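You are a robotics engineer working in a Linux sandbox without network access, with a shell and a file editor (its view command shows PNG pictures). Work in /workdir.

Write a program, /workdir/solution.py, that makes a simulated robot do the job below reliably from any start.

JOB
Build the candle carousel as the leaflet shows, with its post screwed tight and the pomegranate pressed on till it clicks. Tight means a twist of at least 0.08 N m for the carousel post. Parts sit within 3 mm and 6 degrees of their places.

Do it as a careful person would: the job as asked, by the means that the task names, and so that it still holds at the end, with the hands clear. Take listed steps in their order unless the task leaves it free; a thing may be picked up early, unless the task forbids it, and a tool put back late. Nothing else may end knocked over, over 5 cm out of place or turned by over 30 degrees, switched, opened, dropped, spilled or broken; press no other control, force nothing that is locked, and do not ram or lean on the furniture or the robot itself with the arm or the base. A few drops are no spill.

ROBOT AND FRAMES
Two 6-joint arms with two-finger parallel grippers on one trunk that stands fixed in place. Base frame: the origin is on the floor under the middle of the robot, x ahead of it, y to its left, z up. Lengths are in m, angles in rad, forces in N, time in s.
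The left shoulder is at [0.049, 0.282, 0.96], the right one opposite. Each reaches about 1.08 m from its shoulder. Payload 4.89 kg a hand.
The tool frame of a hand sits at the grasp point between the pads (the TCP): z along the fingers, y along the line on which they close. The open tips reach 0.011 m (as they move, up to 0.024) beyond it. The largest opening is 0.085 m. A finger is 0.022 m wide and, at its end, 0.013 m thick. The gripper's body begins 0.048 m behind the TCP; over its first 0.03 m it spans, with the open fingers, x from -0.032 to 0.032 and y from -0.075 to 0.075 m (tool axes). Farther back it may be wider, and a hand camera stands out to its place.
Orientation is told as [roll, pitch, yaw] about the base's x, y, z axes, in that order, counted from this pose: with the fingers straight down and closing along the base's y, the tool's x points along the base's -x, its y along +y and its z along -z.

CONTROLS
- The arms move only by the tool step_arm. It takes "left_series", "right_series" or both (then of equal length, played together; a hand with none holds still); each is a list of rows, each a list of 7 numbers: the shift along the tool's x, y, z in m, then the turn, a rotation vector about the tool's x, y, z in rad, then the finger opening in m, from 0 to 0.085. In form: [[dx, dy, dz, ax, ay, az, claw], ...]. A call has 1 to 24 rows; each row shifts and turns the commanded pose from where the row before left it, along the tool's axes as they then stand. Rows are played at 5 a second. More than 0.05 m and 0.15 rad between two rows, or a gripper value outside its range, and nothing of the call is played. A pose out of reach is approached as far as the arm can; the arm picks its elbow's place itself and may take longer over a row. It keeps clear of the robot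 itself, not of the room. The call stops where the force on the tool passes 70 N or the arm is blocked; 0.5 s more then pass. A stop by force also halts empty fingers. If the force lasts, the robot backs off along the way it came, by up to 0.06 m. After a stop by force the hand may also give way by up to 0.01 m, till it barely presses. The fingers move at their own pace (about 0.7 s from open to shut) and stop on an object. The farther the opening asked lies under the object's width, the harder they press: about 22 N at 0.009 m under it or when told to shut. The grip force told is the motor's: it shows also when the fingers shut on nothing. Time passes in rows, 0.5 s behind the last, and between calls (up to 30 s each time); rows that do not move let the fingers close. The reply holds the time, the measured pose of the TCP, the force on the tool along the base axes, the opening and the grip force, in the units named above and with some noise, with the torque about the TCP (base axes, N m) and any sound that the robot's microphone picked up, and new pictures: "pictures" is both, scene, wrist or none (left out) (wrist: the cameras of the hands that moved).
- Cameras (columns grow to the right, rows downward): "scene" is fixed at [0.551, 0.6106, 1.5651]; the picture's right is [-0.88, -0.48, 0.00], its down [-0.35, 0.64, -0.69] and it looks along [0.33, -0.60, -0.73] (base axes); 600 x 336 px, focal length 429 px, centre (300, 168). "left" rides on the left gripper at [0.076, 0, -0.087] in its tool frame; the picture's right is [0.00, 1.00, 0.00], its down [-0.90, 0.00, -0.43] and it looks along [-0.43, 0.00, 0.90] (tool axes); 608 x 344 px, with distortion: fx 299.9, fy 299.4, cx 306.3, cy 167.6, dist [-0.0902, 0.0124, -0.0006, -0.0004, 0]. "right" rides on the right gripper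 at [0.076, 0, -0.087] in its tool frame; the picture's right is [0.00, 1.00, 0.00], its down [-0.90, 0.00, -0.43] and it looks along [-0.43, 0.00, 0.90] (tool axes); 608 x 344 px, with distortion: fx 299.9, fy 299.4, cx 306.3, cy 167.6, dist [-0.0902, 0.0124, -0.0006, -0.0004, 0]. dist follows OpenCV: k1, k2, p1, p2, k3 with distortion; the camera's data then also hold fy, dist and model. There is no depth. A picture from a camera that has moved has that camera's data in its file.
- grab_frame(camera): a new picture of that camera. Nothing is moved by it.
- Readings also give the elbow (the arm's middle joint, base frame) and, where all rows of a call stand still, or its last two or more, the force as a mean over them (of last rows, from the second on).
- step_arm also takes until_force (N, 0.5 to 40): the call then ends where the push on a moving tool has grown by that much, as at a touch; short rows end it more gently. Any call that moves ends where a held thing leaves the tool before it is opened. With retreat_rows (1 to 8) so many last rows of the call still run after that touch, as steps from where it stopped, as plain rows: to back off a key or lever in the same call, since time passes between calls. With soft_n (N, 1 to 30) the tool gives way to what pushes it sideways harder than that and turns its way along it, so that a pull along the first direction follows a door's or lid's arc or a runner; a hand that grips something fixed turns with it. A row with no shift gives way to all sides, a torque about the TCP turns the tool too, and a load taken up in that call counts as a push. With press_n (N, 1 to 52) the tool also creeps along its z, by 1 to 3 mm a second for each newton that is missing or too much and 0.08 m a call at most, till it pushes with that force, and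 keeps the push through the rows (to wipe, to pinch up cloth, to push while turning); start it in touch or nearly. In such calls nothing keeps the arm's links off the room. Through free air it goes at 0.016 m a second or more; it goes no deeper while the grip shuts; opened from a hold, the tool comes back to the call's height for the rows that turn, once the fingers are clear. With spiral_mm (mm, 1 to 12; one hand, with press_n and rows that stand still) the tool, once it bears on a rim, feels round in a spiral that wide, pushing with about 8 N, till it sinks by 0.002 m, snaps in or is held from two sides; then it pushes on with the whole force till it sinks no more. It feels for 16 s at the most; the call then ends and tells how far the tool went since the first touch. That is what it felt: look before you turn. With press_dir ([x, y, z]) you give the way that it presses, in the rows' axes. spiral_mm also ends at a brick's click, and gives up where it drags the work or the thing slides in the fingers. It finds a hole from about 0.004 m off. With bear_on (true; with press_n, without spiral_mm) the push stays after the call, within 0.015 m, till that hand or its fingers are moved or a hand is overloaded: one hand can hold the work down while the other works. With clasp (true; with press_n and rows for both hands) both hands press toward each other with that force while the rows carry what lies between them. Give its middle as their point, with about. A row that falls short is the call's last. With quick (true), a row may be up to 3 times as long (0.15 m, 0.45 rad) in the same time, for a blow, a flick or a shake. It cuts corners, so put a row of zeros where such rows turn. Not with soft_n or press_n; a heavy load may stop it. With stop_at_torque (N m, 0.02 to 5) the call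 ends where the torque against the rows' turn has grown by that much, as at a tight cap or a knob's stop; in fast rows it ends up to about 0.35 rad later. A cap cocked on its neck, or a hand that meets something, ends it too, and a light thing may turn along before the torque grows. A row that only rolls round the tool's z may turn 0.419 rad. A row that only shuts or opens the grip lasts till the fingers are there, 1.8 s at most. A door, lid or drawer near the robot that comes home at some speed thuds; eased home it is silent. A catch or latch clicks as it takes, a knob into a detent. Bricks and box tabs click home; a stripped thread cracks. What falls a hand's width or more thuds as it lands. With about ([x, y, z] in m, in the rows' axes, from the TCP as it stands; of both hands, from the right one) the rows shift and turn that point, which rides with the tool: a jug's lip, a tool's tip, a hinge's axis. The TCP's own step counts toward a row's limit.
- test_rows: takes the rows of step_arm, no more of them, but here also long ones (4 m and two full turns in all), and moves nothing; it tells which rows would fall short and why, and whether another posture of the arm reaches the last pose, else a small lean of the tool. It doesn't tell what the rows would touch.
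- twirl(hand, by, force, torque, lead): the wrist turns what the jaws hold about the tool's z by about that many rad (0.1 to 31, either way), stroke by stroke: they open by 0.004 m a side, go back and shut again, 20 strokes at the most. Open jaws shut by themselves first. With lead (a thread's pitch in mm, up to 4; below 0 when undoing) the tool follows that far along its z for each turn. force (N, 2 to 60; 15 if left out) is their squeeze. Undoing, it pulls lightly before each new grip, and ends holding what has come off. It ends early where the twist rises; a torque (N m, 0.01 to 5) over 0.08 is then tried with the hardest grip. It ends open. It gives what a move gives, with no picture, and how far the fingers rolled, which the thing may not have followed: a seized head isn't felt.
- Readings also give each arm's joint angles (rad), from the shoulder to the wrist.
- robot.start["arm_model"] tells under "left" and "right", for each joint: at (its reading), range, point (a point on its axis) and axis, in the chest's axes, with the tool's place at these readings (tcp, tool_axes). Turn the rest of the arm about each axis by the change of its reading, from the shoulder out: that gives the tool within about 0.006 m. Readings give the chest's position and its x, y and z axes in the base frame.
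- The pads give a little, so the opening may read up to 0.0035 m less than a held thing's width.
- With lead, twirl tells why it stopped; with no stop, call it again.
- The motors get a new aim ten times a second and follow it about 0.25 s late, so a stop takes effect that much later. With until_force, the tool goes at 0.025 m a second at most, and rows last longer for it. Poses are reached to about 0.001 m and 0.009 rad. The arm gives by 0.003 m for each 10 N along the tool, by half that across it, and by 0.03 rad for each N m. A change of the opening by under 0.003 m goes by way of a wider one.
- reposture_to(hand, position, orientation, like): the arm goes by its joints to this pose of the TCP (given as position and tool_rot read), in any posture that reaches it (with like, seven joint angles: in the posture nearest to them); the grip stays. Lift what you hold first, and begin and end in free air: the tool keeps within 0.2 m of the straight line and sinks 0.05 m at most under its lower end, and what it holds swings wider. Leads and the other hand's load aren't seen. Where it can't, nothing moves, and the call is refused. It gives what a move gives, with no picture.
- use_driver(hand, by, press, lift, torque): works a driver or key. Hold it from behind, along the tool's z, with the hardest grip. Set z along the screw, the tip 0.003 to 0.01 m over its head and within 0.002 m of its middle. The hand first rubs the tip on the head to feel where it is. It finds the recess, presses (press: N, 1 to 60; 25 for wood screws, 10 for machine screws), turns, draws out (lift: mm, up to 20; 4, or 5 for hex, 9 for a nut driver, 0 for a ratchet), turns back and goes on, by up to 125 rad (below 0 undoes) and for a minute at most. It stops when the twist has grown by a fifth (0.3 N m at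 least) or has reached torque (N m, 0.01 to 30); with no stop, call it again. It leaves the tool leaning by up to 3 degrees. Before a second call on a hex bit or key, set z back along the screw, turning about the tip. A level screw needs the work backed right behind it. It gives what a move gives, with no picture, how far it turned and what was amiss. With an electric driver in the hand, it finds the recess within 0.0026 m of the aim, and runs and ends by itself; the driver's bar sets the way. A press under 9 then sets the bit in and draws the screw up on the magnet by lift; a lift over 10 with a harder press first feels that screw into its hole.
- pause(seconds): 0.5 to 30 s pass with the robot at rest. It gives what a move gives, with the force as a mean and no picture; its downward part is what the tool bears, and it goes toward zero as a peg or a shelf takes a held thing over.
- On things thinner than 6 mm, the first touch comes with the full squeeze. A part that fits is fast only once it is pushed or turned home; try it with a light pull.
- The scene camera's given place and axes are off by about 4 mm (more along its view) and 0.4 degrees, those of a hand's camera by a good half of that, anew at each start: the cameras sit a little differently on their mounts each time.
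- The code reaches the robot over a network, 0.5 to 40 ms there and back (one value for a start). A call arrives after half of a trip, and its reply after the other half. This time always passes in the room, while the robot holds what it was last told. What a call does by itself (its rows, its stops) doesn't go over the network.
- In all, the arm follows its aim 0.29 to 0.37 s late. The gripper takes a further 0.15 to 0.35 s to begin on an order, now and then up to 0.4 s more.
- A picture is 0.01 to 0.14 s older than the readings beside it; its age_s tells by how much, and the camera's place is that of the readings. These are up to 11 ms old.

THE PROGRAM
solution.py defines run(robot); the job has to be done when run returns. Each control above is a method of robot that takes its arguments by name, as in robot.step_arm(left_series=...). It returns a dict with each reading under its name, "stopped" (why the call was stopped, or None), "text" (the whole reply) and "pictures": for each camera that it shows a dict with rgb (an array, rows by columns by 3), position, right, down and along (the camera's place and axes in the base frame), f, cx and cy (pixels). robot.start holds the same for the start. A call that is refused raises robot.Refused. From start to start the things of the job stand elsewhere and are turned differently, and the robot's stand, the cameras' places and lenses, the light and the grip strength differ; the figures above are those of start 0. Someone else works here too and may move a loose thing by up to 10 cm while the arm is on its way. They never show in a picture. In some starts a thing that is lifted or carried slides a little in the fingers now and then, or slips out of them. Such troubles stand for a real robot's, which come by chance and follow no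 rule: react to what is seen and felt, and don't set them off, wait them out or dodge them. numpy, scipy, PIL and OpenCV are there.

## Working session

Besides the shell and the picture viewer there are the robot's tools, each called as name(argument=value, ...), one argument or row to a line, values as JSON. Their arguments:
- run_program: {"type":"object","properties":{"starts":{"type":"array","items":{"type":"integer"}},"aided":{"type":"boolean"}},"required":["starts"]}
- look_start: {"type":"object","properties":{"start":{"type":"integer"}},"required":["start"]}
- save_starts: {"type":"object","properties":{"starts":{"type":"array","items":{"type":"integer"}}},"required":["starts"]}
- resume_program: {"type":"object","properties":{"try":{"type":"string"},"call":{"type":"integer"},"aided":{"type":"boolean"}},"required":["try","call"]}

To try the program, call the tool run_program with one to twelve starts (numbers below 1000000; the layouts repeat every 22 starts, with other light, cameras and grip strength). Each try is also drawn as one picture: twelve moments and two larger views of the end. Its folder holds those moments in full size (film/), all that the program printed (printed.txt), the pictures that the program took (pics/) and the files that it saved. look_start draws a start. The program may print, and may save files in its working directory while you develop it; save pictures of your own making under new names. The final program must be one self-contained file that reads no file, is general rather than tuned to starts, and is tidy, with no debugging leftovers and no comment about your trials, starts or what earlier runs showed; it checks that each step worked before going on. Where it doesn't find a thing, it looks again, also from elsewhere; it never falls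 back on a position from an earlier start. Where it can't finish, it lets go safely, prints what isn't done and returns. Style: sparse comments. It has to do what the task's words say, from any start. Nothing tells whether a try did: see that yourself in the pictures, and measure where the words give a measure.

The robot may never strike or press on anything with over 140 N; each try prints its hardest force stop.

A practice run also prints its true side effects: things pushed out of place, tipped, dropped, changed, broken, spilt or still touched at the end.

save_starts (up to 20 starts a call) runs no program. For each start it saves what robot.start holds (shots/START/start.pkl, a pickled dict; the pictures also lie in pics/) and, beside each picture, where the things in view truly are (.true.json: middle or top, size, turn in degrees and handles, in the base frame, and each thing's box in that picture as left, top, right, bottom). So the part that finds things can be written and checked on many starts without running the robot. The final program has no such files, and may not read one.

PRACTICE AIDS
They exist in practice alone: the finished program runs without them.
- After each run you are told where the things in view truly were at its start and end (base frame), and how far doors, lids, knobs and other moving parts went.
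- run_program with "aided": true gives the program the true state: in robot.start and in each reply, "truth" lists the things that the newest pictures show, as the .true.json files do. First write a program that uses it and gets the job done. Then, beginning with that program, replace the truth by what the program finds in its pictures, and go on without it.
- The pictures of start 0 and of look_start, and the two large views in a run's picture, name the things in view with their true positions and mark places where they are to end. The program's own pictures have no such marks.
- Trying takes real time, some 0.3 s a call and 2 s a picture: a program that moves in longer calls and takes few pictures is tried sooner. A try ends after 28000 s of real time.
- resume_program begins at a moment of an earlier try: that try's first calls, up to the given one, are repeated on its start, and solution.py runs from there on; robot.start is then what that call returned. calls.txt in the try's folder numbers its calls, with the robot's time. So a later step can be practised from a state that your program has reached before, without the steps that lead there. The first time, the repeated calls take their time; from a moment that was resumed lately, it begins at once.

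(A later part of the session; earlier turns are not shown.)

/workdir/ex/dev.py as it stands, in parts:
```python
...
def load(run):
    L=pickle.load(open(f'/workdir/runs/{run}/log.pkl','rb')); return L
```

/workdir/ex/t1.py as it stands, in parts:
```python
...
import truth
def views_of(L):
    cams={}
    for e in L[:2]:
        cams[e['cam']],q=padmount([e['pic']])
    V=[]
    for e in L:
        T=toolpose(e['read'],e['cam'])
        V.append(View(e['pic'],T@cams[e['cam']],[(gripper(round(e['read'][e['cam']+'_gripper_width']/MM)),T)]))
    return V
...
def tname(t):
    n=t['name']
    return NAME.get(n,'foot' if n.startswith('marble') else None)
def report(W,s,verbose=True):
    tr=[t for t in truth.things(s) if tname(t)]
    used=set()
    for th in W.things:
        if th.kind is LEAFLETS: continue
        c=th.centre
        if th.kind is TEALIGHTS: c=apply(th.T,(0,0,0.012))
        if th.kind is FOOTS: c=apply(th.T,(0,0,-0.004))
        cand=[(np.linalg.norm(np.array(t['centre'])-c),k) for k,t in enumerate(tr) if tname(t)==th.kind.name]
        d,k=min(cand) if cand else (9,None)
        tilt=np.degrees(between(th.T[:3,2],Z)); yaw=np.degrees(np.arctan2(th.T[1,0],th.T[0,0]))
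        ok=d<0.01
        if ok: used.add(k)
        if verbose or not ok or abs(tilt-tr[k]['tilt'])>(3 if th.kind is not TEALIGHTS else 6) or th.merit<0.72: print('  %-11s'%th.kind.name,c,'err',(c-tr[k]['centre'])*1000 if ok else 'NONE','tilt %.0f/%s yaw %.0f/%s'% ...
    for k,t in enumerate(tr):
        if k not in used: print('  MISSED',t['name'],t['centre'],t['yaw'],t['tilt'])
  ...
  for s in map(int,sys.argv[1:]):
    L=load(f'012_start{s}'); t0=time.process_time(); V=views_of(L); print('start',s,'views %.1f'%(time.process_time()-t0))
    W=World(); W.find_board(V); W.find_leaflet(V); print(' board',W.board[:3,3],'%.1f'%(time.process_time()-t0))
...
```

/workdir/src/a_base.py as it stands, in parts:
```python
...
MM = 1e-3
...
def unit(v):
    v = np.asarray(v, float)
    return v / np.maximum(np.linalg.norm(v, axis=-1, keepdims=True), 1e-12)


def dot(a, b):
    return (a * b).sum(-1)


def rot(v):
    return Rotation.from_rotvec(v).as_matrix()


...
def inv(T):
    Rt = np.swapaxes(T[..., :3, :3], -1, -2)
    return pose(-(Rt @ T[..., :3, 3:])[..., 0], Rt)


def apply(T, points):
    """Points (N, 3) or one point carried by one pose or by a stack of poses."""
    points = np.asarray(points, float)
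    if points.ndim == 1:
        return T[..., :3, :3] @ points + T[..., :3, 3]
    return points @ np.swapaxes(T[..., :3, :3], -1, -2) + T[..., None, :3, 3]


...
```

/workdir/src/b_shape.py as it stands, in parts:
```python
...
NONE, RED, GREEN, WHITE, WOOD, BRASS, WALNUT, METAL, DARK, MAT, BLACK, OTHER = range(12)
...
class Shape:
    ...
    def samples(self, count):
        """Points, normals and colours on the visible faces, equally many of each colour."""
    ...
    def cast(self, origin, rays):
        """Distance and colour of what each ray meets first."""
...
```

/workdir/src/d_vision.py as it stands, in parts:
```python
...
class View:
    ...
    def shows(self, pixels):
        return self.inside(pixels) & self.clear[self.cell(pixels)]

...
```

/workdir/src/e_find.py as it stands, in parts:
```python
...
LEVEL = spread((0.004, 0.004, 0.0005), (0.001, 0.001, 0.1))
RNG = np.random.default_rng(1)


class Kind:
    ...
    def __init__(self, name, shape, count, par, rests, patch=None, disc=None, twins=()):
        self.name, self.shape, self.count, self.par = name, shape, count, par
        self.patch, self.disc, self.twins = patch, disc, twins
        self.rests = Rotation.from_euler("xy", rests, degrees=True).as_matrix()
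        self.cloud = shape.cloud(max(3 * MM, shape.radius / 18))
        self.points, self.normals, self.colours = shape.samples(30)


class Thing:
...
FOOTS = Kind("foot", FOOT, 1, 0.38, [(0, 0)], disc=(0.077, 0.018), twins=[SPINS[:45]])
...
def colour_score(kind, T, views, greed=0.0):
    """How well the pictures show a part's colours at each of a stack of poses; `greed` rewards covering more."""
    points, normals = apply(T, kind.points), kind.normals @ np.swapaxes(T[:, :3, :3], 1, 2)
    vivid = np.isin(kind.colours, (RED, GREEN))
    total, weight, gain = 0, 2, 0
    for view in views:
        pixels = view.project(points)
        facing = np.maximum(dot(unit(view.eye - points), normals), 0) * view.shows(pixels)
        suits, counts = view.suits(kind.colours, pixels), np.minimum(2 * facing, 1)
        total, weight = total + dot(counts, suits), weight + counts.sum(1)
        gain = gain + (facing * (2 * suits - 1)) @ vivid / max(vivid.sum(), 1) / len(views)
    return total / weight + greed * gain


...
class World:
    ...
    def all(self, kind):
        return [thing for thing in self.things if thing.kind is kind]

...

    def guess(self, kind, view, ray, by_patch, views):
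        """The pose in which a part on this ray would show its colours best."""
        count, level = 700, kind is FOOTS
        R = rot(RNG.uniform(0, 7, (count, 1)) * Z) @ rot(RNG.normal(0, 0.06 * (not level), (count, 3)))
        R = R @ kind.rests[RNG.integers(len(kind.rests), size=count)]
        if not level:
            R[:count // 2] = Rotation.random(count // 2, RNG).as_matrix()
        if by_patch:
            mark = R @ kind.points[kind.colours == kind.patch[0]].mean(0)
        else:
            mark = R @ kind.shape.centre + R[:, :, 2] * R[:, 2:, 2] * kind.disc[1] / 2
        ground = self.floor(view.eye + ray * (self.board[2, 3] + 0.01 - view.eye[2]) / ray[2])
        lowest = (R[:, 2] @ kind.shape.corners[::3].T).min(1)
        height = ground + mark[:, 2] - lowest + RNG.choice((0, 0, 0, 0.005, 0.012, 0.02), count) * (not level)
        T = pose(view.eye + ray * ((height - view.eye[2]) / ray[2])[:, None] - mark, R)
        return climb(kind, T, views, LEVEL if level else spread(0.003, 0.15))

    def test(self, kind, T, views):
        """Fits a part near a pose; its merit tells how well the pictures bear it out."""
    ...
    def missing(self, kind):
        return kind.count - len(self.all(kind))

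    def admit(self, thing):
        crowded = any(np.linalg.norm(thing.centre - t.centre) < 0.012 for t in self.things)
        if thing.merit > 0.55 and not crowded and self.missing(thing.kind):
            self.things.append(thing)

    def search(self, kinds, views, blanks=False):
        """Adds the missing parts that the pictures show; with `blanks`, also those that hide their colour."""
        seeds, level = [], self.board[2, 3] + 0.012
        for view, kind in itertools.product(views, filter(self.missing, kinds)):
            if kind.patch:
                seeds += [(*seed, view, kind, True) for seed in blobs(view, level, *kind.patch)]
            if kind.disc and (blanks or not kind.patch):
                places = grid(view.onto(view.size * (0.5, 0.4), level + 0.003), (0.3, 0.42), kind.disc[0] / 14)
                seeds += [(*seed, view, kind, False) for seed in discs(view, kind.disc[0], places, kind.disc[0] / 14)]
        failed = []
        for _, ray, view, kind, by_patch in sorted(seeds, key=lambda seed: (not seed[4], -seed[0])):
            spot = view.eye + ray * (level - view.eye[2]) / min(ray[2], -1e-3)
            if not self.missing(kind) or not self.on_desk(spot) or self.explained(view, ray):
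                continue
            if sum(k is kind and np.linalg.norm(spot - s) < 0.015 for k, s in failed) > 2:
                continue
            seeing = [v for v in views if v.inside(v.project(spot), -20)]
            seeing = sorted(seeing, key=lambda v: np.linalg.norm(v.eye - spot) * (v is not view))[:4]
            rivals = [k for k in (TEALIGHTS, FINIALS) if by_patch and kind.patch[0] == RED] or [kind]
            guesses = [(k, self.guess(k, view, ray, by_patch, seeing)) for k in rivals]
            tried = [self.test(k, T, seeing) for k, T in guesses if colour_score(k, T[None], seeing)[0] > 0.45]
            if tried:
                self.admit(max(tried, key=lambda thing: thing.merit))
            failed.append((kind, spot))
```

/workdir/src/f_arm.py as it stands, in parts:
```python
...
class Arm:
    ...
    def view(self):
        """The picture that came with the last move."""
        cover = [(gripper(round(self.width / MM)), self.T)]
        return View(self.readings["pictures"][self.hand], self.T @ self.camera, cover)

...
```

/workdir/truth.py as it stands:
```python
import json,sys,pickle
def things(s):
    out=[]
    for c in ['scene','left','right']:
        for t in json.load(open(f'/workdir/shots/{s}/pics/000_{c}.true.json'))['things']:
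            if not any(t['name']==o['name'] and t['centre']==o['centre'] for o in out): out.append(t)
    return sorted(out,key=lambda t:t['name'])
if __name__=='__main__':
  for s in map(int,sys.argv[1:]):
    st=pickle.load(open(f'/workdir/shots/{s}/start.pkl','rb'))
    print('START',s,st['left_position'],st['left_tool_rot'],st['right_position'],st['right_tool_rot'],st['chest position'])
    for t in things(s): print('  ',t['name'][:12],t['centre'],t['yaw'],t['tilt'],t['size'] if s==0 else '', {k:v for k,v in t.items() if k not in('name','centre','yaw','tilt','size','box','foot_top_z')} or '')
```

run_program(
  starts=[1,3,4,5,6,8,10],
)

```text
start 1: the program ran to its end; ended at 25 s after 10 calls; force stops 0; side effects: none; picture: runs/013_start1/film.png
truly, at the start (base frame, m): red tealight middle [0.902, 0.375, 0.751], turned -27.0 degrees; red tealight middle [0.837, 0.339, 0.751], turned 58.0 degrees; red tealight middle [0.668, -0.226, 0.751], turned 129.0 degrees; red tealight middle [0.753, -0.099, 0.751], turned 67.0 degrees; slotted wooden hub middle [0.914, 0.132, 0.748], turned -85.0 degrees; melon vane middle [0.921, 0.214, 0.745], turned -2.0 degrees; melon vane middle [0.728, 0.149, 0.748], turned -2.0 degrees; melon vane middle [0.81, 0.246, 0.759], turned 90.0 degrees; melon vane middle [0.642, -0.112, 0.755], turned -62.0 degrees; melon vane middle [0.745, -0.186, 0.759], turned -90.0 degrees; melon vane middle [0.775, -0.292, 0.748], turned -23.0 degrees; carousel post middle [0.895, 0.03, 0.817], turned 0.0 degrees; pomegranate finial middle [0.899, -0.141, 0.765], turned 80.0 degrees; marble carousel foot middle [0.73, 0.03, 0.753], turned -90.0 degrees; carousel board middle [0.785, 0.03, 0.746], turned -90.0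 degrees
truly, at the end (base frame, m): red tealight middle [0.902, 0.375, 0.751], turned -27.0 degrees; red tealight middle [0.837, 0.339, 0.751], turned 58.0 degrees; red tealight middle [0.668, -0.226, 0.751], turned 129.0 degrees; red tealight middle [0.753, -0.099, 0.751], turned 67.0 degrees; slotted wooden hub middle [0.914, 0.132, 0.748], turned -85.0 degrees; melon vane middle [0.921, 0.214, 0.745], turned -2.0 degrees; melon vane middle [0.728, 0.149, 0.748], turned -2.0 degrees; melon vane middle [0.81, 0.246, 0.759], turned 90.0 degrees; melon vane middle [0.642, -0.112, 0.755], turned -62.0 degrees; melon vane middle [0.745, -0.186, 0.759], turned -90.0 degrees; melon vane middle [0.775, -0.292, 0.748], turned -23.0 degrees; carousel post middle [0.895, 0.03, 0.817], turned 0.0 degrees; pomegranate finial middle [0.899, -0.141, 0.765], turned 80.0 degrees

start 3: the program ran to its end; ended at 23 s after 10 calls; force stops 0; side effects: none; picture: runs/013_start3/film.png
truly, at the start (base frame, m): red tealight middle [0.711, 0.162, 0.751], turned 103.0 degrees; red tealight middle [0.787, 0.178, 0.751], turned -37.0 degrees; red tealight middle [0.808, -0.118, 0.751], turned 27.0 degrees; red tealight middle [0.834, -0.212, 0.751], turned -154.0 degrees; slotted wooden hub middle [0.893, -0.046, 0.748], turned 110.0 degrees; melon vane middle [0.678, 0.348, 0.748], turned -57.0 degrees; melon vane middle [0.791, 0.281, 0.748], turned 148.0 degrees; melon vane middle [0.917, 0.346, 0.746], turned -7.0 degrees; melon vane middle [0.637, -0.151, 0.748], turned -103.0 degrees; melon vane middle [0.913, -0.25, 0.743], turned 174.0 degrees; melon vane middle [0.842, -0.336, 0.743], turned 125.0 degrees; carousel post middle [0.895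, 0.03, 0.817], turned 0.0 degrees; pomegranate finial middle [0.775, -0.173, 0.765], turned -97.0 degrees; marble carousel foot middle [0.73, 0.03, 0.753], turned -90.0 degrees; carousel board middle [0.785, 0.03, 0.746], turned -90.0 degrees
truly, at the end (base frame, m): red tealight middle [0.711, 0.162, 0.751], turned 103.0 degrees; red tealight middle [0.787, 0.178, 0.751], turned -37.0 degrees; red tealight middle [0.808, -0.118, 0.751], turned 27.0 degrees; red tealight middle [0.834, -0.212, 0.751], turned -154.0 degrees; slotted wooden hub middle [0.893, -0.046, 0.748], turned 110.0 degrees; melon vane middle [0.678, 0.348, 0.748], turned -57.0 degrees; melon vane middle [0.791, 0.281, 0.748], turned 148.0 degrees; melon vane middle [0.917, 0.346, 0.746], turned -7.0 degrees; melon vane middle [0.637, -0.151, 0.748], turned -103.0 degrees; melon vane middle [0.913, -0.25, 0.743], turned 174.0 degrees; melon vane middle [0.842, -0.336, 0.743], turned 125.0 degrees; carousel post middle [0.895, 0.03, 0.817], turned 0.0 degrees; pomegranate finial middle [0.775, -0.173, 0.765], turned -97.0 degrees

start 4: the program ran to its end; ended at 25 s after 10 calls; force stops 0; side effects: none; picture: runs/013_start4/film.png
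truly, at the start (base frame, m): red tealight middle [0.905, 0.291, 0.747], turned 88.0 degrees; red tealight middle [0.813, 0.244, 0.751], turned 99.0 degrees; red tealight middle [0.947, -0.413, 0.749], turned 17.0 degrees; red tealight middle [0.882, -0.313, 0.751], turned 33.0 degrees; slotted wooden hub middle [0.862, -0.005, 0.748], turned 16.0 degrees; melon vane middle [0.651, 0.172, 0.746], turned -157.0 degrees; melon vane middle [0.917, 0.136, 0.747], turned 23.0 degrees; melon vane middle [0.81, 0.146, 0.759], turned 90.0 degrees; melon vane middle [0.642, -0.269, 0.743], turned -44.0 degrees; melon vane middle [0.893, -0.198, 0.748], turned 74.0 degrees; melon vane middle [0.759, -0.403, 0.743], turned 38.0 degrees; carousel post middle [0.895, -0.07, 0.817], turned 0.0 degrees; pomegranate finial middle [0.873, -0.118, 0.765], turned -103.0 degrees; marble carousel foot middle [0.73, -0.07, 0.753], turned -90.0 degrees; carousel board middle [0.785, -0.07, 0.746], turned -90.0 degrees
truly, at the end (base frame, m): red tealight middle [0.905, 0.291, 0.747], turned 88.0 degrees; red tealight middle [0.813, 0.244, 0.751], turned 99.0 degrees; red tealight middle [0.947, -0.413, 0.749], turned 17.0 degrees; red tealight middle [0.882, -0.313, 0.751], turned 33.0 degrees; slotted wooden hub middle [0.862, -0.005, 0.748], turned 16.0 degrees; melon vane middle [0.651, 0.172, 0.746], turned -157.0 degrees; melon vane middle [0.917, 0.136, 0.747], turned 23.0 degrees; melon vane middle [0.81, 0.146, 0.759], turned 90.0 degrees; melon vane middle [0.642, -0.269, 0.743], turned -44.0 degrees; melon vane middle [0.893, -0.198, 0.748], turned 74.0 degrees; melon vane middle [0.759, -0.403, 0.743], turned 38.0 degrees; carousel post middle [0.895, -0.07, 0.817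], turned 0.0 degrees; pomegranate finial middle [0.873, -0.118, 0.765], turned -103.0 degrees

start 5: the program ran to its end; ended at 24 s after 10 calls; force stops 0; side effects: none; picture: runs/013_start5/film.png
truly, at the start (base frame, m): red tealight middle [0.702, 0.34, 0.751], turned 91.0 degrees; red tealight middle [0.946, 0.378, 0.749], turned 58.0 degrees; red tealight middle [0.838, 0.015, 0.751], turned 180.0 degrees; red tealight middle [0.884, -0.27, 0.751], turned 45.0 degrees; slotted wooden hub middle [0.916, 0.156, 0.748], turned 145.0 degrees; melon vane middle [0.657, 0.172, 0.748], turned -150.0 degrees; melon vane middle [0.824, 0.373, 0.743], turned -66.0 degrees; melon vane middle [0.868, 0.247, 0.748], turned 176.0 degrees; melon vane middle [0.68, -0.186, 0.759], turned -90.0 degrees; melon vane middle [0.729, -0.285, 0.748], turned -105.0 degrees; melon vane middle [0.738, -0.095, 0.748], turned 173.0 degrees; carousel post middle [0.895, 0.03, 0.817], turned 0.0 degrees; pomegranate finial middle [0.818, -0.094, 0.765], turned 165.0 degrees; marble carousel foot middle [0.73, 0.03, 0.753], turned -90.0 degrees; carousel board middle [0.785, 0.03, 0.746], turned -90.0 degrees
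truly, at the end (base frame, m): red tealight middle [0.702, 0.34, 0.751], turned 91.0 degrees; red tealight middle [0.946, 0.378, 0.749], turned 58.0 degrees; red tealight middle [0.838, 0.015, 0.751], turned 180.0 degrees; red tealight middle [0.884, -0.27, 0.751], turned 45.0 degrees; slotted wooden hub middle [0.916, 0.156, 0.748], turned 145.0 degrees; melon vane middle [0.657, 0.172, 0.748], turned -150.0 degrees; melon vane middle [0.824, 0.373, 0.743], turned -66.0 degrees; melon vane middle [0.868, 0.247, 0.748], turned 176.0 degrees; melon vane middle [0.68, -0.186, 0.759], turned -90.0 degrees; melon vane middle [0.729, -0.285, 0.748], turned -105.0 degrees; melon vane middle [0.738, -0.095, 0.748], turned 173.0 degrees; carousel post middle [0.895, 0.03, 0.817], turned 0.0 degrees; pomegranate finial middle [0.818, -0.094, 0.765], turned 165.0 degrees

start 6: the program ran to its end; ended at 23 s after 10 calls; force stops 0; side effects: none; picture: runs/013_start6/film.png
truly, at the start (base frame, m): red tealight middle [0.801, 0.366, 0.751], turned -148.0 degrees; red tealight middle [0.885, 0.396, 0.746], turned 9.0 degrees; red tealight middle [0.817, -0.21, 0.751], turned 12.0 degrees; red tealight middle [0.874, -0.016, 0.751], turned -92.0 degrees; slotted wooden hub middle [0.863, 0.091, 0.748], turned -10.0 degrees; melon vane middle [0.662, 0.163, 0.752], turned 17.0 degrees; melon vane middle [0.723, 0.328, 0.748], turned -8.0 degrees; melon vane middle [0.841, 0.259, 0.748], turned -17.0 degrees; melon vane middle [0.797, -0.275, 0.748], turned 5.0 degrees; melon vane middle [0.642, -0.162, 0.743], turned -65.0 degrees; melon vane middle [0.738, -0.1, 0.748], turned -173.0 degrees; carousel post middle [0.895, 0.03, 0.817],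 turned 0.0 degrees; pomegranate finial middle [1.028, -0.268, 0.756], turned -40.0 degrees; marble carousel foot middle [0.73, 0.03, 0.753], turned -90.0 degrees; carousel board middle [0.785, 0.03, 0.746], turned -90.0 degrees
truly, at the end (base frame, m): red tealight middle [0.801, 0.366, 0.751], turned -148.0 degrees; red tealight middle [0.885, 0.396, 0.746], turned 9.0 degrees; red tealight middle [0.817, -0.21, 0.751], turned 12.0 degrees; red tealight middle [0.874, -0.016, 0.751], turned -92.0 degrees; slotted wooden hub middle [0.863, 0.091, 0.748], turned -10.0 degrees; melon vane middle [0.662, 0.163, 0.752], turned 17.0 degrees; melon vane middle [0.723, 0.328, 0.748], turned -8.0 degrees; melon vane middle [0.841, 0.259, 0.748], turned -17.0 degrees; melon vane middle [0.797, -0.275, 0.748], turned 5.0 degrees; melon vane middle [0.642, -0.162, 0.743], turned -65.0 degrees; melon vane middle [0.738, -0.1, 0.748], turned -173.0 degrees; carousel post middle [0.895, 0.03, 0.817], turned 0.0 degrees; pomegranate finial middle [1.028, -0.268, 0.756], turned -40.0 degrees

start 8: the program ran to its end; ended at 24 s after 10 calls; force stops 0; side effects: none; picture: runs/013_start8/film.png
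truly, at the start (base frame, m): red tealight middle [0.734, 0.163, 0.751], turned 44.0 degrees; red tealight middle [0.848, 0.293, 0.751], turned -47.0 degrees; red tealight middle [0.82, -0.091, 0.751], turned 168.0 degrees; red tealight middle [0.739, -0.091, 0.751], turned 102.0 degrees; slotted wooden hub middle [0.88, 0.166, 0.748], turned 178.0 degrees; melon vane middle [0.873, 0.377, 0.744], turned 96.0 degrees; melon vane middle [0.745, 0.246, 0.759], turned 90.0 degrees; melon vane middle [0.73, 0.338, 0.748], turned 163.0 degrees; melon vane middle [0.641, -0.164, 0.748], turned -83.0 degrees; melon vane middle [0.757, -0.283, 0.748], turned 154.0 degrees; melon vane middle [0.81, -0.186, 0.759], turned -90.0 degrees; carousel post middle [0.895, 0.03, 0.817], turned 0.0 degrees; pomegranate finial middle [0.981, -0.313, 0.756], turned -129.0 degrees; marble carousel foot middle [0.73, 0.03, 0.753], turned -90.0 degrees; carousel board middle [0.785, 0.03, 0.746], turned -90.0 degrees
truly, at the end (base frame, m): red tealight middle [0.734, 0.163, 0.751], turned 44.0 degrees; red tealight middle [0.848, 0.293, 0.751], turned -47.0 degrees; red tealight middle [0.82, -0.091, 0.751], turned 168.0 degrees; red tealight middle [0.739, -0.091, 0.751], turned 102.0 degrees; slotted wooden hub middle [0.88, 0.166, 0.748], turned 178.0 degrees; melon vane middle [0.873, 0.377, 0.744], turned 96.0 degrees; melon vane middle [0.745, 0.246, 0.759], turned 90.0 degrees; melon vane middle [0.73, 0.338, 0.748], turned 163.0 degrees; melon vane middle [0.641, -0.164, 0.748], turned -83.0 degrees; melon vane middle [0.757, -0.283, 0.748], turned 154.0 degrees; melon vane middle [0.81, -0.186, 0.759], turned -90.0 degrees; carousel post middle [0.895, 0.03, 0.817],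 turned 0.0 degrees; pomegranate finial middle [0.981, -0.313, 0.756], turned -129.0 degrees

start 10: the program ran to its end; ended at 24 s after 10 calls; force stops 0; side effects: none; picture: runs/013_start10/film.png
truly, at the start (base frame, m): red tealight middle [0.725, 0.336, 0.751], turned 46.0 degrees; red tealight middle [0.664, 0.32, 0.751], turned 92.0 degrees; red tealight middle [0.996, -0.199, 0.742], turned 15.0 degrees; red tealight middle [0.926, -0.176, 0.751], turned 52.0 degrees; slotted wooden hub middle [0.68, 0.155, 0.748], turned 15.0 degrees; melon vane middle [0.68, 0.246, 0.759], turned 90.0 degrees; melon vane middle [0.909, 0.296, 0.748], turned 164.0 degrees; melon vane middle [0.81, 0.246, 0.759], turned 90.0 degrees; melon vane middle [0.639, -0.185, 0.747], turned 98.0 degrees; melon vane middle [0.703, -0.299, 0.743], turned 103.0 degrees; melon vane middle [0.808, -0.114, 0.748], turned 132.0 degrees; carousel post middle [0.895, 0.03, 0.817], turned 0.0 degrees; pomegranate finial middle [0.868, -0.273, 0.765], turned -84.0 degrees; marble carousel foot middle [0.73, 0.03, 0.753], turned -90.0 degrees; carousel board middle [0.785, 0.03, 0.746], turned -90.0 degrees
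truly, at the end (base frame, m): red tealight middle [0.725, 0.336, 0.751], turned 46.0 degrees; red tealight middle [0.664, 0.32, 0.751], turned 92.0 degrees; red tealight middle [0.996, -0.199, 0.742], turned 15.0 degrees; red tealight middle [0.926, -0.176, 0.751], turned 52.0 degrees; slotted wooden hub middle [0.68, 0.155, 0.748], turned 15.0 degrees; melon vane middle [0.68, 0.246, 0.759], turned 90.0 degrees; melon vane middle [0.909, 0.296, 0.748], turned 164.0 degrees; melon vane middle [0.81, 0.246, 0.759], turned 90.0 degrees; melon vane middle [0.639, -0.185, 0.747], turned 98.0 degrees; melon vane middle [0.703, -0.299, 0.743], turned 103.0 degrees; melon vane middle [0.808, -0.114, 0.748], turned 132.0 degrees; carousel post middle [0.895, 0.03, 0.817], turned 0.0 degrees; pomegranate finial middle [0.868, -0.273, 0.765], turned -84.0 degrees
```

run_program(
  starts=[11,12,14,17,18,19,20],
)

```text
start 11: the program ran to its end; ended at 22 s after 10 calls; force stops 0; side effects: none; picture: runs/014_start11/film.png
truly, at the start (base frame, m): red tealight middle [0.798, 0.35, 0.751], turned 86.0 degrees; red tealight middle [0.742, 0.353, 0.751], turned -79.0 degrees; red tealight middle [0.874, -0.319, 0.751], turned 114.0 degrees; red tealight middle [1.04, -0.264, 0.742], turned -74.0 degrees; slotted wooden hub middle [0.966, 0.311, 0.744], turned -6.0 degrees; melon vane middle [0.654, 0.347, 0.743], turned 1.0 degrees; melon vane middle [0.878, 0.396, 0.743], turned -166.0 degrees; melon vane middle [0.855, 0.22, 0.748], turned 56.0 degrees; melon vane middle [0.635, -0.211, 0.748], turned -98.0 degrees; melon vane middle [0.786, -0.234, 0.748], turned 144.0 degrees; melon vane middle [0.61, -0.102, 0.742], turned 56.0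 degrees; carousel post middle [0.895, 0.03, 0.817], turned 0.0 degrees; pomegranate finial middle [0.815, -0.083, 0.765], turned -177.0 degrees; marble carousel foot middle [0.73, 0.03, 0.753], turned -90.0 degrees; carousel board middle [0.785, 0.03, 0.746], turned -90.0 degrees
truly, at the end (base frame, m): red tealight middle [0.798, 0.35, 0.751], turned 86.0 degrees; red tealight middle [0.742, 0.353, 0.751], turned -79.0 degrees; red tealight middle [0.874, -0.319, 0.751], turned 114.0 degrees; red tealight middle [1.04, -0.264, 0.742], turned -74.0 degrees; slotted wooden hub middle [0.966, 0.311, 0.744], turned -6.0 degrees; melon vane middle [0.654, 0.347, 0.743], turned 1.0 degrees; melon vane middle [0.878, 0.396, 0.743], turned -166.0 degrees; melon vane middle [0.855, 0.22, 0.748], turned 56.0 degrees; melon vane middle [0.635, -0.211, 0.748], turned -98.0 degrees; melon vane middle [0.786, -0.234, 0.748], turned 144.0 degrees; melon vane middle [0.61, -0.102, 0.742], turned 56.0 degrees; carousel post middle [0.895, 0.03, 0.817], turned 0.0 degrees; pomegranate finial middle [0.815, -0.083, 0.765], turned -177.0 degrees

start 12: the program ran to its end; ended at 24 s after 10 calls; force stops 0; side effects: none; picture: runs/014_start12/film.png
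truly, at the start (base frame, m): red tealight middle [0.657, 0.232, 0.751], turned 147.0 degrees; red tealight middle [0.807, 0.152, 0.751], turned 90.0 degrees; red tealight middle [0.679, -0.201, 0.751], turned 173.0 degrees; red tealight middle [0.771, -0.193, 0.751], turned -10.0 degrees; slotted wooden hub middle [0.906, 0.033, 0.748], turned 48.0 degrees; melon vane middle [0.813, 0.081, 0.748], turned -19.0 degrees; melon vane middle [0.772, 0.242, 0.748], turned -42.0 degrees; melon vane middle [0.883, 0.279, 0.747], turned 163.0 degrees; melon vane middle [0.662, -0.352, 0.748], turned 7.0 degrees; melon vane middle [0.875, -0.433, 0.743], turned 16.0 degrees; melon vane middle [0.849, -0.249, 0.748], turned 58.0 degrees; carousel post middle [0.895, -0.07, 0.817], turned 0.0 degrees; pomegranate finial middle [0.847, -0.052, 0.765], turned -140.0 degrees; marble carousel foot middle [0.73, -0.07, 0.753], turned -90.0 degrees
truly, at the end (base frame, m): red tealight middle [0.657, 0.232, 0.751], turned 147.0 degrees; red tealight middle [0.807, 0.152, 0.751], turned 90.0 degrees; red tealight middle [0.679, -0.201, 0.751], turned 173.0 degrees; red tealight middle [0.771, -0.193, 0.751], turned -10.0 degrees; slotted wooden hub middle [0.906, 0.033, 0.748], turned 48.0 degrees; melon vane middle [0.813, 0.081, 0.748], turned -19.0 degrees; melon vane middle [0.772, 0.242, 0.748], turned -42.0 degrees; melon vane middle [0.883, 0.279, 0.747], turned 163.0 degrees; melon vane middle [0.662, -0.352, 0.748], turned 7.0 degrees; melon vane middle [0.875, -0.433, 0.743], turned 16.0 degrees; melon vane middle [0.849, -0.249, 0.748], turned 58.0 degrees; carousel post middle [0.895, -0.07, 0.817], turned 0.0 degrees; pomegranate finial middle [0.847, -0.052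, 0.765], turned -140.0 degrees

start 14: the program ran to its end; ended at 24 s after 10 calls; force stops 0; side effects: none; picture: runs/014_start14/film.png
truly, at the start (base frame, m): red tealight middle [0.893, -0.029, 0.751], turned 4.0 degrees; red tealight middle [0.911, 0.342, 0.751], turned 157.0 degrees; red tealight middle [1.003, -0.243, 0.742], turned 98.0 degrees; red tealight middle [0.855, -0.189, 0.751], turned -114.0 degrees; slotted wooden hub middle [0.899, 0.107, 0.748], turned -104.0 degrees; melon vane middle [0.709, 0.354, 0.743], turned -112.0 degrees; melon vane middle [0.745, 0.246, 0.759], turned 90.0 degrees; melon vane middle [0.798, 0.344, 0.748], turned -178.0 degrees; melon vane middle [0.635, -0.121, 0.747], turned -116.0 degrees; melon vane middle [0.762, -0.29, 0.748], turned 6.0 degrees; melon vane middle [0.819, -0.092, 0.748], turned -176.0 degrees; carousel post middle [0.895, 0.03, 0.817], turned 0.0 degrees; pomegranate finial middle [0.702, 0.175, 0.765], turned 19.0 degrees; marble carousel foot middle [0.73, 0.03, 0.753], turned -90.0 degrees; carousel board middle [0.785, 0.03, 0.746], turned -90.0 degrees
truly, at the end (base frame, m): red tealight middle [0.893, -0.029, 0.751], turned 4.0 degrees; red tealight middle [0.911, 0.342, 0.751], turned 157.0 degrees; red tealight middle [1.003, -0.243, 0.742], turned 98.0 degrees; red tealight middle [0.855, -0.189, 0.751], turned -114.0 degrees; slotted wooden hub middle [0.899, 0.107, 0.748], turned -104.0 degrees; melon vane middle [0.709, 0.354, 0.743], turned -112.0 degrees; melon vane middle [0.745, 0.246, 0.759], turned 90.0 degrees; melon vane middle [0.798, 0.344, 0.748], turned -178.0 degrees; melon vane middle [0.635, -0.121, 0.747], turned -116.0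 degrees; melon vane middle [0.762, -0.29, 0.748], turned 6.0 degrees; melon vane middle [0.819, -0.092, 0.748], turned -176.0 degrees; carousel post middle [0.895, 0.03, 0.817], turned 0.0 degrees; pomegranate finial middle [0.702, 0.175, 0.765], turned 19.0 degrees

start 17: the program ran to its end; ended at 24 s after 10 calls; force stops 0; side effects: none; picture: runs/014_start17/film.png
truly, at the start (base frame, m): red tealight middle [0.808, 0.144, 0.751], turned -16.0 degrees; red tealight middle [0.816, 0.328, 0.751], turned -8.0 degrees; red tealight middle [0.662, -0.099, 0.751], turned 173.0 degrees; red tealight middle [0.95, -0.325, 0.747], turned 143.0 degrees; slotted wooden hub middle [0.73, 0.154, 0.748], turned -106.0 degrees; melon vane middle [0.694, 0.328, 0.748], turned 19.0 degrees; melon vane middle [0.92, 0.377, 0.743], turned -141.0 degrees; melon vane middle [0.81, 0.246, 0.759], turned 90.0 degrees; melon vane middle [0.745, -0.305, 0.746], turned -149.0 degrees; melon vane middle [0.745, -0.186, 0.759], turned -90.0 degrees; melon vane middle [0.823, -0.165, 0.757], turned 72.0 degrees; carousel post middle [0.895, 0.03, 0.817], turned 0.0 degrees; pomegranate finial middle [0.842, -0.313, 0.765], turned -74.0 degrees; marble carousel foot middle [0.73, 0.03, 0.753], turned -90.0 degrees; carousel board middle [0.785, 0.03, 0.746], turned -90.0 degrees
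truly, at the end (base frame, m): red tealight middle [0.808, 0.144, 0.751], turned -16.0 degrees; red tealight middle [0.816, 0.328, 0.751], turned -8.0 degrees; red tealight middle [0.662, -0.099, 0.751], turned 173.0 degrees; red tealight middle [0.95, -0.325, 0.747], turned 143.0 degrees; slotted wooden hub middle [0.73, 0.154, 0.748], turned -106.0 degrees; melon vane middle [0.694, 0.328, 0.748], turned 19.0 degrees; melon vane middle [0.92, 0.377, 0.743], turned -141.0 degrees; melon vane middle [0.81, 0.246, 0.759], turned 90.0 degrees; melon vane middle [0.745, -0.305, 0.746], turned -149.0 degrees; melon vane middle [0.745, -0.186, 0.759], turned -90.0 degrees; melon vane middle [0.823, -0.165, 0.757], turned 72.0 degrees; carousel post middle [0.895, 0.03, 0.817], turned 0.0 degrees; pomegranate finial middle [0.842, -0.313, 0.765], turned -74.0 degrees

start 18: the program ran to its end; ended at 23 s after 10 calls; force stops 0; side effects: none; picture: runs/014_start18/film.png
truly, at the start (base frame, m): red tealight middle [0.777, 0.165, 0.751], turned -52.0 degrees; red tealight middle [0.874, -0.045, 0.751], turned 81.0 degrees; red tealight middle [0.698, -0.089, 0.751], turned 72.0 degrees; red tealight middle [0.709, -0.264, 0.751], turned 34.0 degrees; slotted wooden hub middle [0.892, 0.102, 0.748], turned -15.0 degrees; melon vane middle [0.745, 0.343, 0.748], turned -156.0 degrees; melon vane middle [0.652, 0.162, 0.748], turned -100.0 degrees; melon vane middle [0.971, 0.357, 0.741], turned -130.0 degrees; melon vane middle [0.648, -0.177, 0.749], turned -4.0 degrees; melon vane middle [0.991, -0.239, 0.739], turned 123.0 degrees; melon vane middle [0.861, -0.168, 0.748], turned 51.0 degrees; carousel post middle [0.895, 0.03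, 0.817], turned 0.0 degrees; pomegranate finial middle [0.83, -0.268, 0.765], turned -48.0 degrees; marble carousel foot middle [0.73, 0.03, 0.753], turned -90.0 degrees; carousel board middle [0.785, 0.03, 0.746], turned -90.0 degrees
truly, at the end (base frame, m): red tealight middle [0.777, 0.165, 0.751], turned -52.0 degrees; red tealight middle [0.874, -0.045, 0.751], turned 81.0 degrees; red tealight middle [0.698, -0.089, 0.751], turned 72.0 degrees; red tealight middle [0.709, -0.264, 0.751], turned 34.0 degrees; slotted wooden hub middle [0.892, 0.102, 0.748], turned -15.0 degrees; melon vane middle [0.745, 0.343, 0.748], turned -156.0 degrees; melon vane middle [0.652, 0.162, 0.748], turned -100.0 degrees; melon vane middle [0.971, 0.357, 0.741], turned -130.0 degrees; melon vane middle [0.648, -0.177, 0.749], turned -4.0 degrees; melon vane middle [0.991, -0.239, 0.739], turned 123.0 degrees; melon vane middle [0.861, -0.168, 0.748], turned 51.0 degrees; carousel post middle [0.895, 0.03, 0.817], turned 0.0 degrees; pomegranate finial middle [0.83, -0.268, 0.765], turned -48.0 degrees

start 19: the program ran to its end; ended at 23 s after 10 calls; force stops 0; side effects: none; picture: runs/014_start19/film.png
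truly, at the start (base frame, m): red tealight middle [0.674, 0.275, 0.751], turned 33.0 degrees; red tealight middle [0.931, 0.198, 0.751], turned 118.0 degrees; red tealight middle [0.811, -0.353, 0.751], turned 176.0 degrees; red tealight middle [0.95, -0.323, 0.748], turned 51.0 degrees; slotted wooden hub middle [0.95, 0.305, 0.746], turned -133.0 degrees; melon vane middle [0.814, 0.27, 0.748], turned 98.0 degrees; melon vane middle [0.85, -0.087, 0.748], turned -97.0 degrees; melon vane middle [0.746, 0.101, 0.748], turned -176.0 degrees; melon vane middle [0.68, -0.236, 0.759], turned -90.0 degrees; melon vane middle [0.706, -0.32, 0.748], turned 178.0 degrees; melon vane middle [0.814, -0.247, 0.754], turned 62.0 degrees; carousel post middle [0.895, -0.02, 0.817], turned 0.0 degrees; pomegranate finial middle [0.632, -0.163, 0.765], turned 139.0 degrees; marble carousel foot middle [0.73, -0.02, 0.753], turned -90.0 degrees; carousel board middle [0.785, -0.02, 0.746], turned -90.0 degrees
truly, at the end (base frame, m): red tealight middle [0.674, 0.275, 0.751], turned 33.0 degrees; red tealight middle [0.931, 0.198, 0.751], turned 118.0 degrees; red tealight middle [0.811, -0.353, 0.751], turned 176.0 degrees; red tealight middle [0.95, -0.323, 0.748], turned 51.0 degrees; slotted wooden hub middle [0.95, 0.305, 0.746], turned -133.0 degrees; melon vane middle [0.814, 0.27, 0.748], turned 98.0 degrees; melon vane middle [0.85, -0.087, 0.748], turned -97.0 degrees; melon vane middle [0.746, 0.101, 0.748], turned -176.0 degrees; melon vane middle [0.68, -0.236, 0.759], turned -90.0 degrees; melon vane middle [0.706, -0.32, 0.748], turned 178.0 degrees; melon vane middle [0.814, -0.247, 0.754], turned 62.0 degrees; carousel post middle [0.895, -0.02, 0.817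], turned 0.0 degrees; pomegranate finial middle [0.632, -0.163, 0.765], turned 139.0 degrees

start 20: the program ran to its end; ended at 23 s after 10 calls; force stops 0; side effects: none; picture: runs/014_start20/film.png
truly, at the start (base frame, m): red tealight middle [0.89, 0.228, 0.751], turned 4.0 degrees; red tealight middle [0.711, 0.241, 0.751], turned 66.0 degrees; red tealight middle [0.899, -0.06, 0.751], turned -1.0 degrees; red tealight middle [0.696, -0.296, 0.751], turned 139.0 degrees; slotted wooden hub middle [0.987, 0.277, 0.739], turned 74.0 degrees; melon vane middle [0.625, 0.123, 0.743], turned 52.0 degrees; melon vane middle [0.909, 0.344, 0.743], turned -111.0 degrees; melon vane middle [0.853, 0.104, 0.748], turned -165.0 degrees; melon vane middle [0.8, -0.363, 0.743], turned 14.0 degrees; melon vane middle [0.907, -0.195, 0.748], turned 146.0 degrees; melon vane middle [0.81, -0.236, 0.759], turned -90.0 degrees; carousel post middle [0.895, -0.02, 0.817], turned 0.0 degrees; pomegranate finial middle [0.617, 0.042, 0.756], turned -94.0 degrees; marble carousel foot middle [0.73, -0.02, 0.753], turned -90.0 degrees; carousel board middle [0.785, -0.02, 0.746], turned -90.0 degrees
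truly, at the end (base frame, m): red tealight middle [0.89, 0.228, 0.751], turned 4.0 degrees; red tealight middle [0.711, 0.241, 0.751], turned 66.0 degrees; red tealight middle [0.899, -0.06, 0.751], turned -1.0 degrees; red tealight middle [0.696, -0.296, 0.751], turned 139.0 degrees; slotted wooden hub middle [0.987, 0.277, 0.739], turned 74.0 degrees; melon vane middle [0.625, 0.123, 0.743], turned 52.0 degrees; melon vane middle [0.909, 0.344, 0.743], turned -111.0 degrees; melon vane middle [0.853, 0.104, 0.748], turned -165.0 degrees; melon vane middle [0.8, -0.363, 0.743], turned 14.0 degrees; melon vane middle [0.907, -0.195, 0.748], turned 146.0 degrees; melon vane middle [0.81, -0.236, 0.759], turned -90.0 degrees; carousel post middle [0.895, -0.02, 0.817], turned 0.0 degrees; pomegranate finial middle [0.617, 0.042, 0.756], turned -94.0 degrees
```

```bash
cd /workdir; python3 - <<'EOF'
p='src/e_find.py'; s=open(p).read()
s=s.replace("""        self.points, self.normals, self.colours = shape.samples(30)
""","""        self.points, normals, self.colours = shape.samples(30)
        self.facing = []
        for eye in shape.centre + 0.3 * SIGHTS:
            rays = self.points - eye
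            seen = shape.cast(eye, unit(rays))[0] > np.linalg.norm(rays, axis=1) - MM
            self.facing.append(seen * np.abs(dot(unit(rays), normals)))
        self.facing = np.array(self.facing)
""")
s=s.replace("RNG = np.random.default_rng(1)","RNG = np.random.default_rng(1)\nSIGHTS = np.array([rot(2.4 * k * Z) @ (np.sqrt(1 - z * z), 0, z) for k, z in enumerate(np.linspace(-1, 1, 300))])")
s=s.replace("""    points, normals = apply(T, kind.points), kind.normals @ np.swapaxes(T[:, :3, :3], 1, 2)
    vivid = np.isin(kind.colours, (RED, GREEN))
""","""    points, vivid = apply(T, kind.points), np.isin(kind.colours, (RED, GREEN))
""")
s=s.replace("facing = np.maximum(dot(unit(view.eye - points), normals), 0) * view.shows(pixels)","facing = kind.facing[((apply(inv(T), view.eye) - kind.shape.centre) @ SIGHTS.T).argmax(1)] * view.shows(pixels)")
a=s.index('    def guess('); b=s.index('        if by_patch:')
s=s[:a]+'''    def guess(self, kind, view, ray, by_patch, views, odd):
        """The pose, usual or `odd`, in which a part on this ray would show its colours best."""
        count, level = 800 if odd else 400, kind is FOOTS
        R = rot(RNG.uniform(0, 7, (count, 1)) * Z) @ rot(RNG.normal(0, 0.06 * (not level), (count, 3)))
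        R = R @ kind.rests[RNG.integers(len(kind.rests), size=count)]
        if odd and not level:
            R = Rotation.random(count, RNG).as_matrix()
'''+s[b:]
s=s.replace("RNG.choice((0, 0, 0, 0.005, 0.012, 0.02), count) * (not level)","RNG.choice((0, 0, 0, 0.005, 0.012), count) * (not level)")
a=s.index("            guesses = [(k,"); b=s.index("            failed.append")
s=s[:a]+"""            best = Thing(kind, None)
            for odd in (False, True):
                for rival in rivals * (best.merit < 0.85):
                    T = self.guess(rival, view, ray, by_patch, seeing, odd)
                    if colour_score(rival, T[None], seeing)[0] > 0.45:
                        thing = self.test(rival, T, seeing)
                        best = thing if thing.merit > best.merit + 0.1 * odd else best
            self.admit(best)
"""+s[b:]
s=s.replace("""        crowded = any(np.linalg.norm(thing.centre - t.centre) < 0.012 for t in self.things)
        if thing.merit > 0.55 and not crowded and self.missing(thing.kind):
            self.things.append(thing)
""","""        if thing.merit > 0.55 and self.missing(thing.kind):
            if all(np.linalg.norm(thing.centre - t.centre) > 0.012 for t in self.things):
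                self.things.append(thing)
""")
open(p,'w').write(s)
p='ex/t1.py'; s=open(p).read()
s=s.replace("L=load(f'012_start{s}')","L=survey(s)").replace("def views_of","def survey(s): return pickle.load(open(glob.glob(f'/workdir/runs/01[234]_start{s}/log.pkl')[0],'rb'))\ndef views_of")
s=s.replace("if th.kind is FOOTS: c=apply(th.T,(0,0,-0.004))","if th.kind is FOOTS: c=apply(th.T,(0,0,-0.004))\n        if th.kind is FOOTS and not any(tname(t)=='foot' for t in tr): continue")
s=s.replace("else 6)","else 9)")
open(p,'w').write(s)
EOF
cd ex; (python3 t1.py 0 2 7 9 > /tmp/a.txt &  python3 t1.py 13 15 16 21 > /tmp/b.txt; wait; cat /tmp/a.txt /tmp/b.txt | grep -v board)
```

```text
start 0 views 2.0
start 13 views 1.8Traceback (most recent call last):
  File "/workdir/ex/t1.py", line 40, in <module>
    t0=time.process_time(); W.search(kinds,V); print(' ',kinds[0].name,'%.1fs'%(time.process_time()-t0),end='')
                            ~~~~~~~~^^^^^^^^^
  File "/workdir/src/e_find.py", line 240, in search
    for rival in rivals * (best.merit < 0.85):
                 ~~~~~~~^~~~~~~~~~~~~~~~~~~~~
TypeError: can't multiply sequence by non-int of type 'numpy.bool'
Traceback (most recent call last):
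  File "/workdir/ex/t1.py", line 40, in <module>
    t0=time.process_time(); W.search(kinds,V); print(' ',kinds[0].name,'%.1fs'%(time.process_time()-t0),end='')
                            ~~~~~~~~^^^^^^^^^
  File "/workdir/src/e_find.py", line 240, in search
    for rival in rivals * (best.merit < 0.85):
                 ~~~~~~~^~~~~~~~~~~~~~~~~~~~~
TypeError: can't multiply sequence by non-int of type 'numpy.bool'
```

```bash
cd /workdir; sed -i 's/for rival in rivals \* (best.merit < 0.85):/for rival in rivals if best.merit < 0.85 else ():/' src/e_find.py
cd ex; time (python3 t1.py 0 1 2 3 4 5 6 7 8 9 10 > /tmp/a.txt &  python3 t1.py 11 12 13 14 15 16 17 18 19 20 21 > /tmp/b.txt; wait; cat /tmp/a.txt /tmp/b.txt | grep -v -E "board|post [0-9.]*s" | cut -c1-130 | sed 's/views.*//')
```

```text
start 0 
start 1 
start 2 
start 3 
start 4 
start 5 
start 6 
start 7 
  MISSED red tealight [1.007, -0.232, 0.742] -99.0 0
start 8 
start 9 
  hub         [0.912 0.359 0.75 ] err [-0.52  -0.605  2.196] tilt 137/0 yaw -139/-174.0 merit 0.71
  MISSED melon vane [0.848, -0.32, 0.749] -175.0 90
  MISSED red tealight [0.986, 0.298, 0.742] 67.0 0
start 10 
  MISSED red tealight [0.996, -0.199, 0.742] 15.0 0
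start 11 
  vane        [0.856 0.221 0.75 ] err [0.89  0.742 2.432] tilt 154/27 yaw 55/56.0 merit 1.02
  MISSED red tealight [1.04, -0.264, 0.742] -74.0 0
  MISSED slotted wooden hub [0.966, 0.311, 0.744] -6.0 10
start 12 
start 13 
  tealight    [0.931 0.388 0.75 ] err [-0.017  0.579  0.621] tilt 27/27 yaw 102/98.0 merit 0.71
  MISSED red tealight [0.982, -0.278, 0.742] 91.0 0
start 14 
  MISSED red tealight [1.003, -0.243, 0.742] 98.0 0
start 15 
start 16 
start 17 
  tealight    [0.809 0.144 0.75 ] err [ 0.697  0.051 -1.478] tilt 9/0 yaw 27/-16.0 merit 1.02
start 18 
start 19 
  MISSED slotted wooden hub [0.95, 0.305, 0.746] -133.0 15
start 20 
  MISSED slotted wooden hub [0.987, 0.277, 0.739] 74.0 0
start 21 
  MISSED slotted wooden hub [0.695, 0.315, 0.739] -131.0 0
real	4m17.263s
user	7m35.155s
sys	0m2.162s
```

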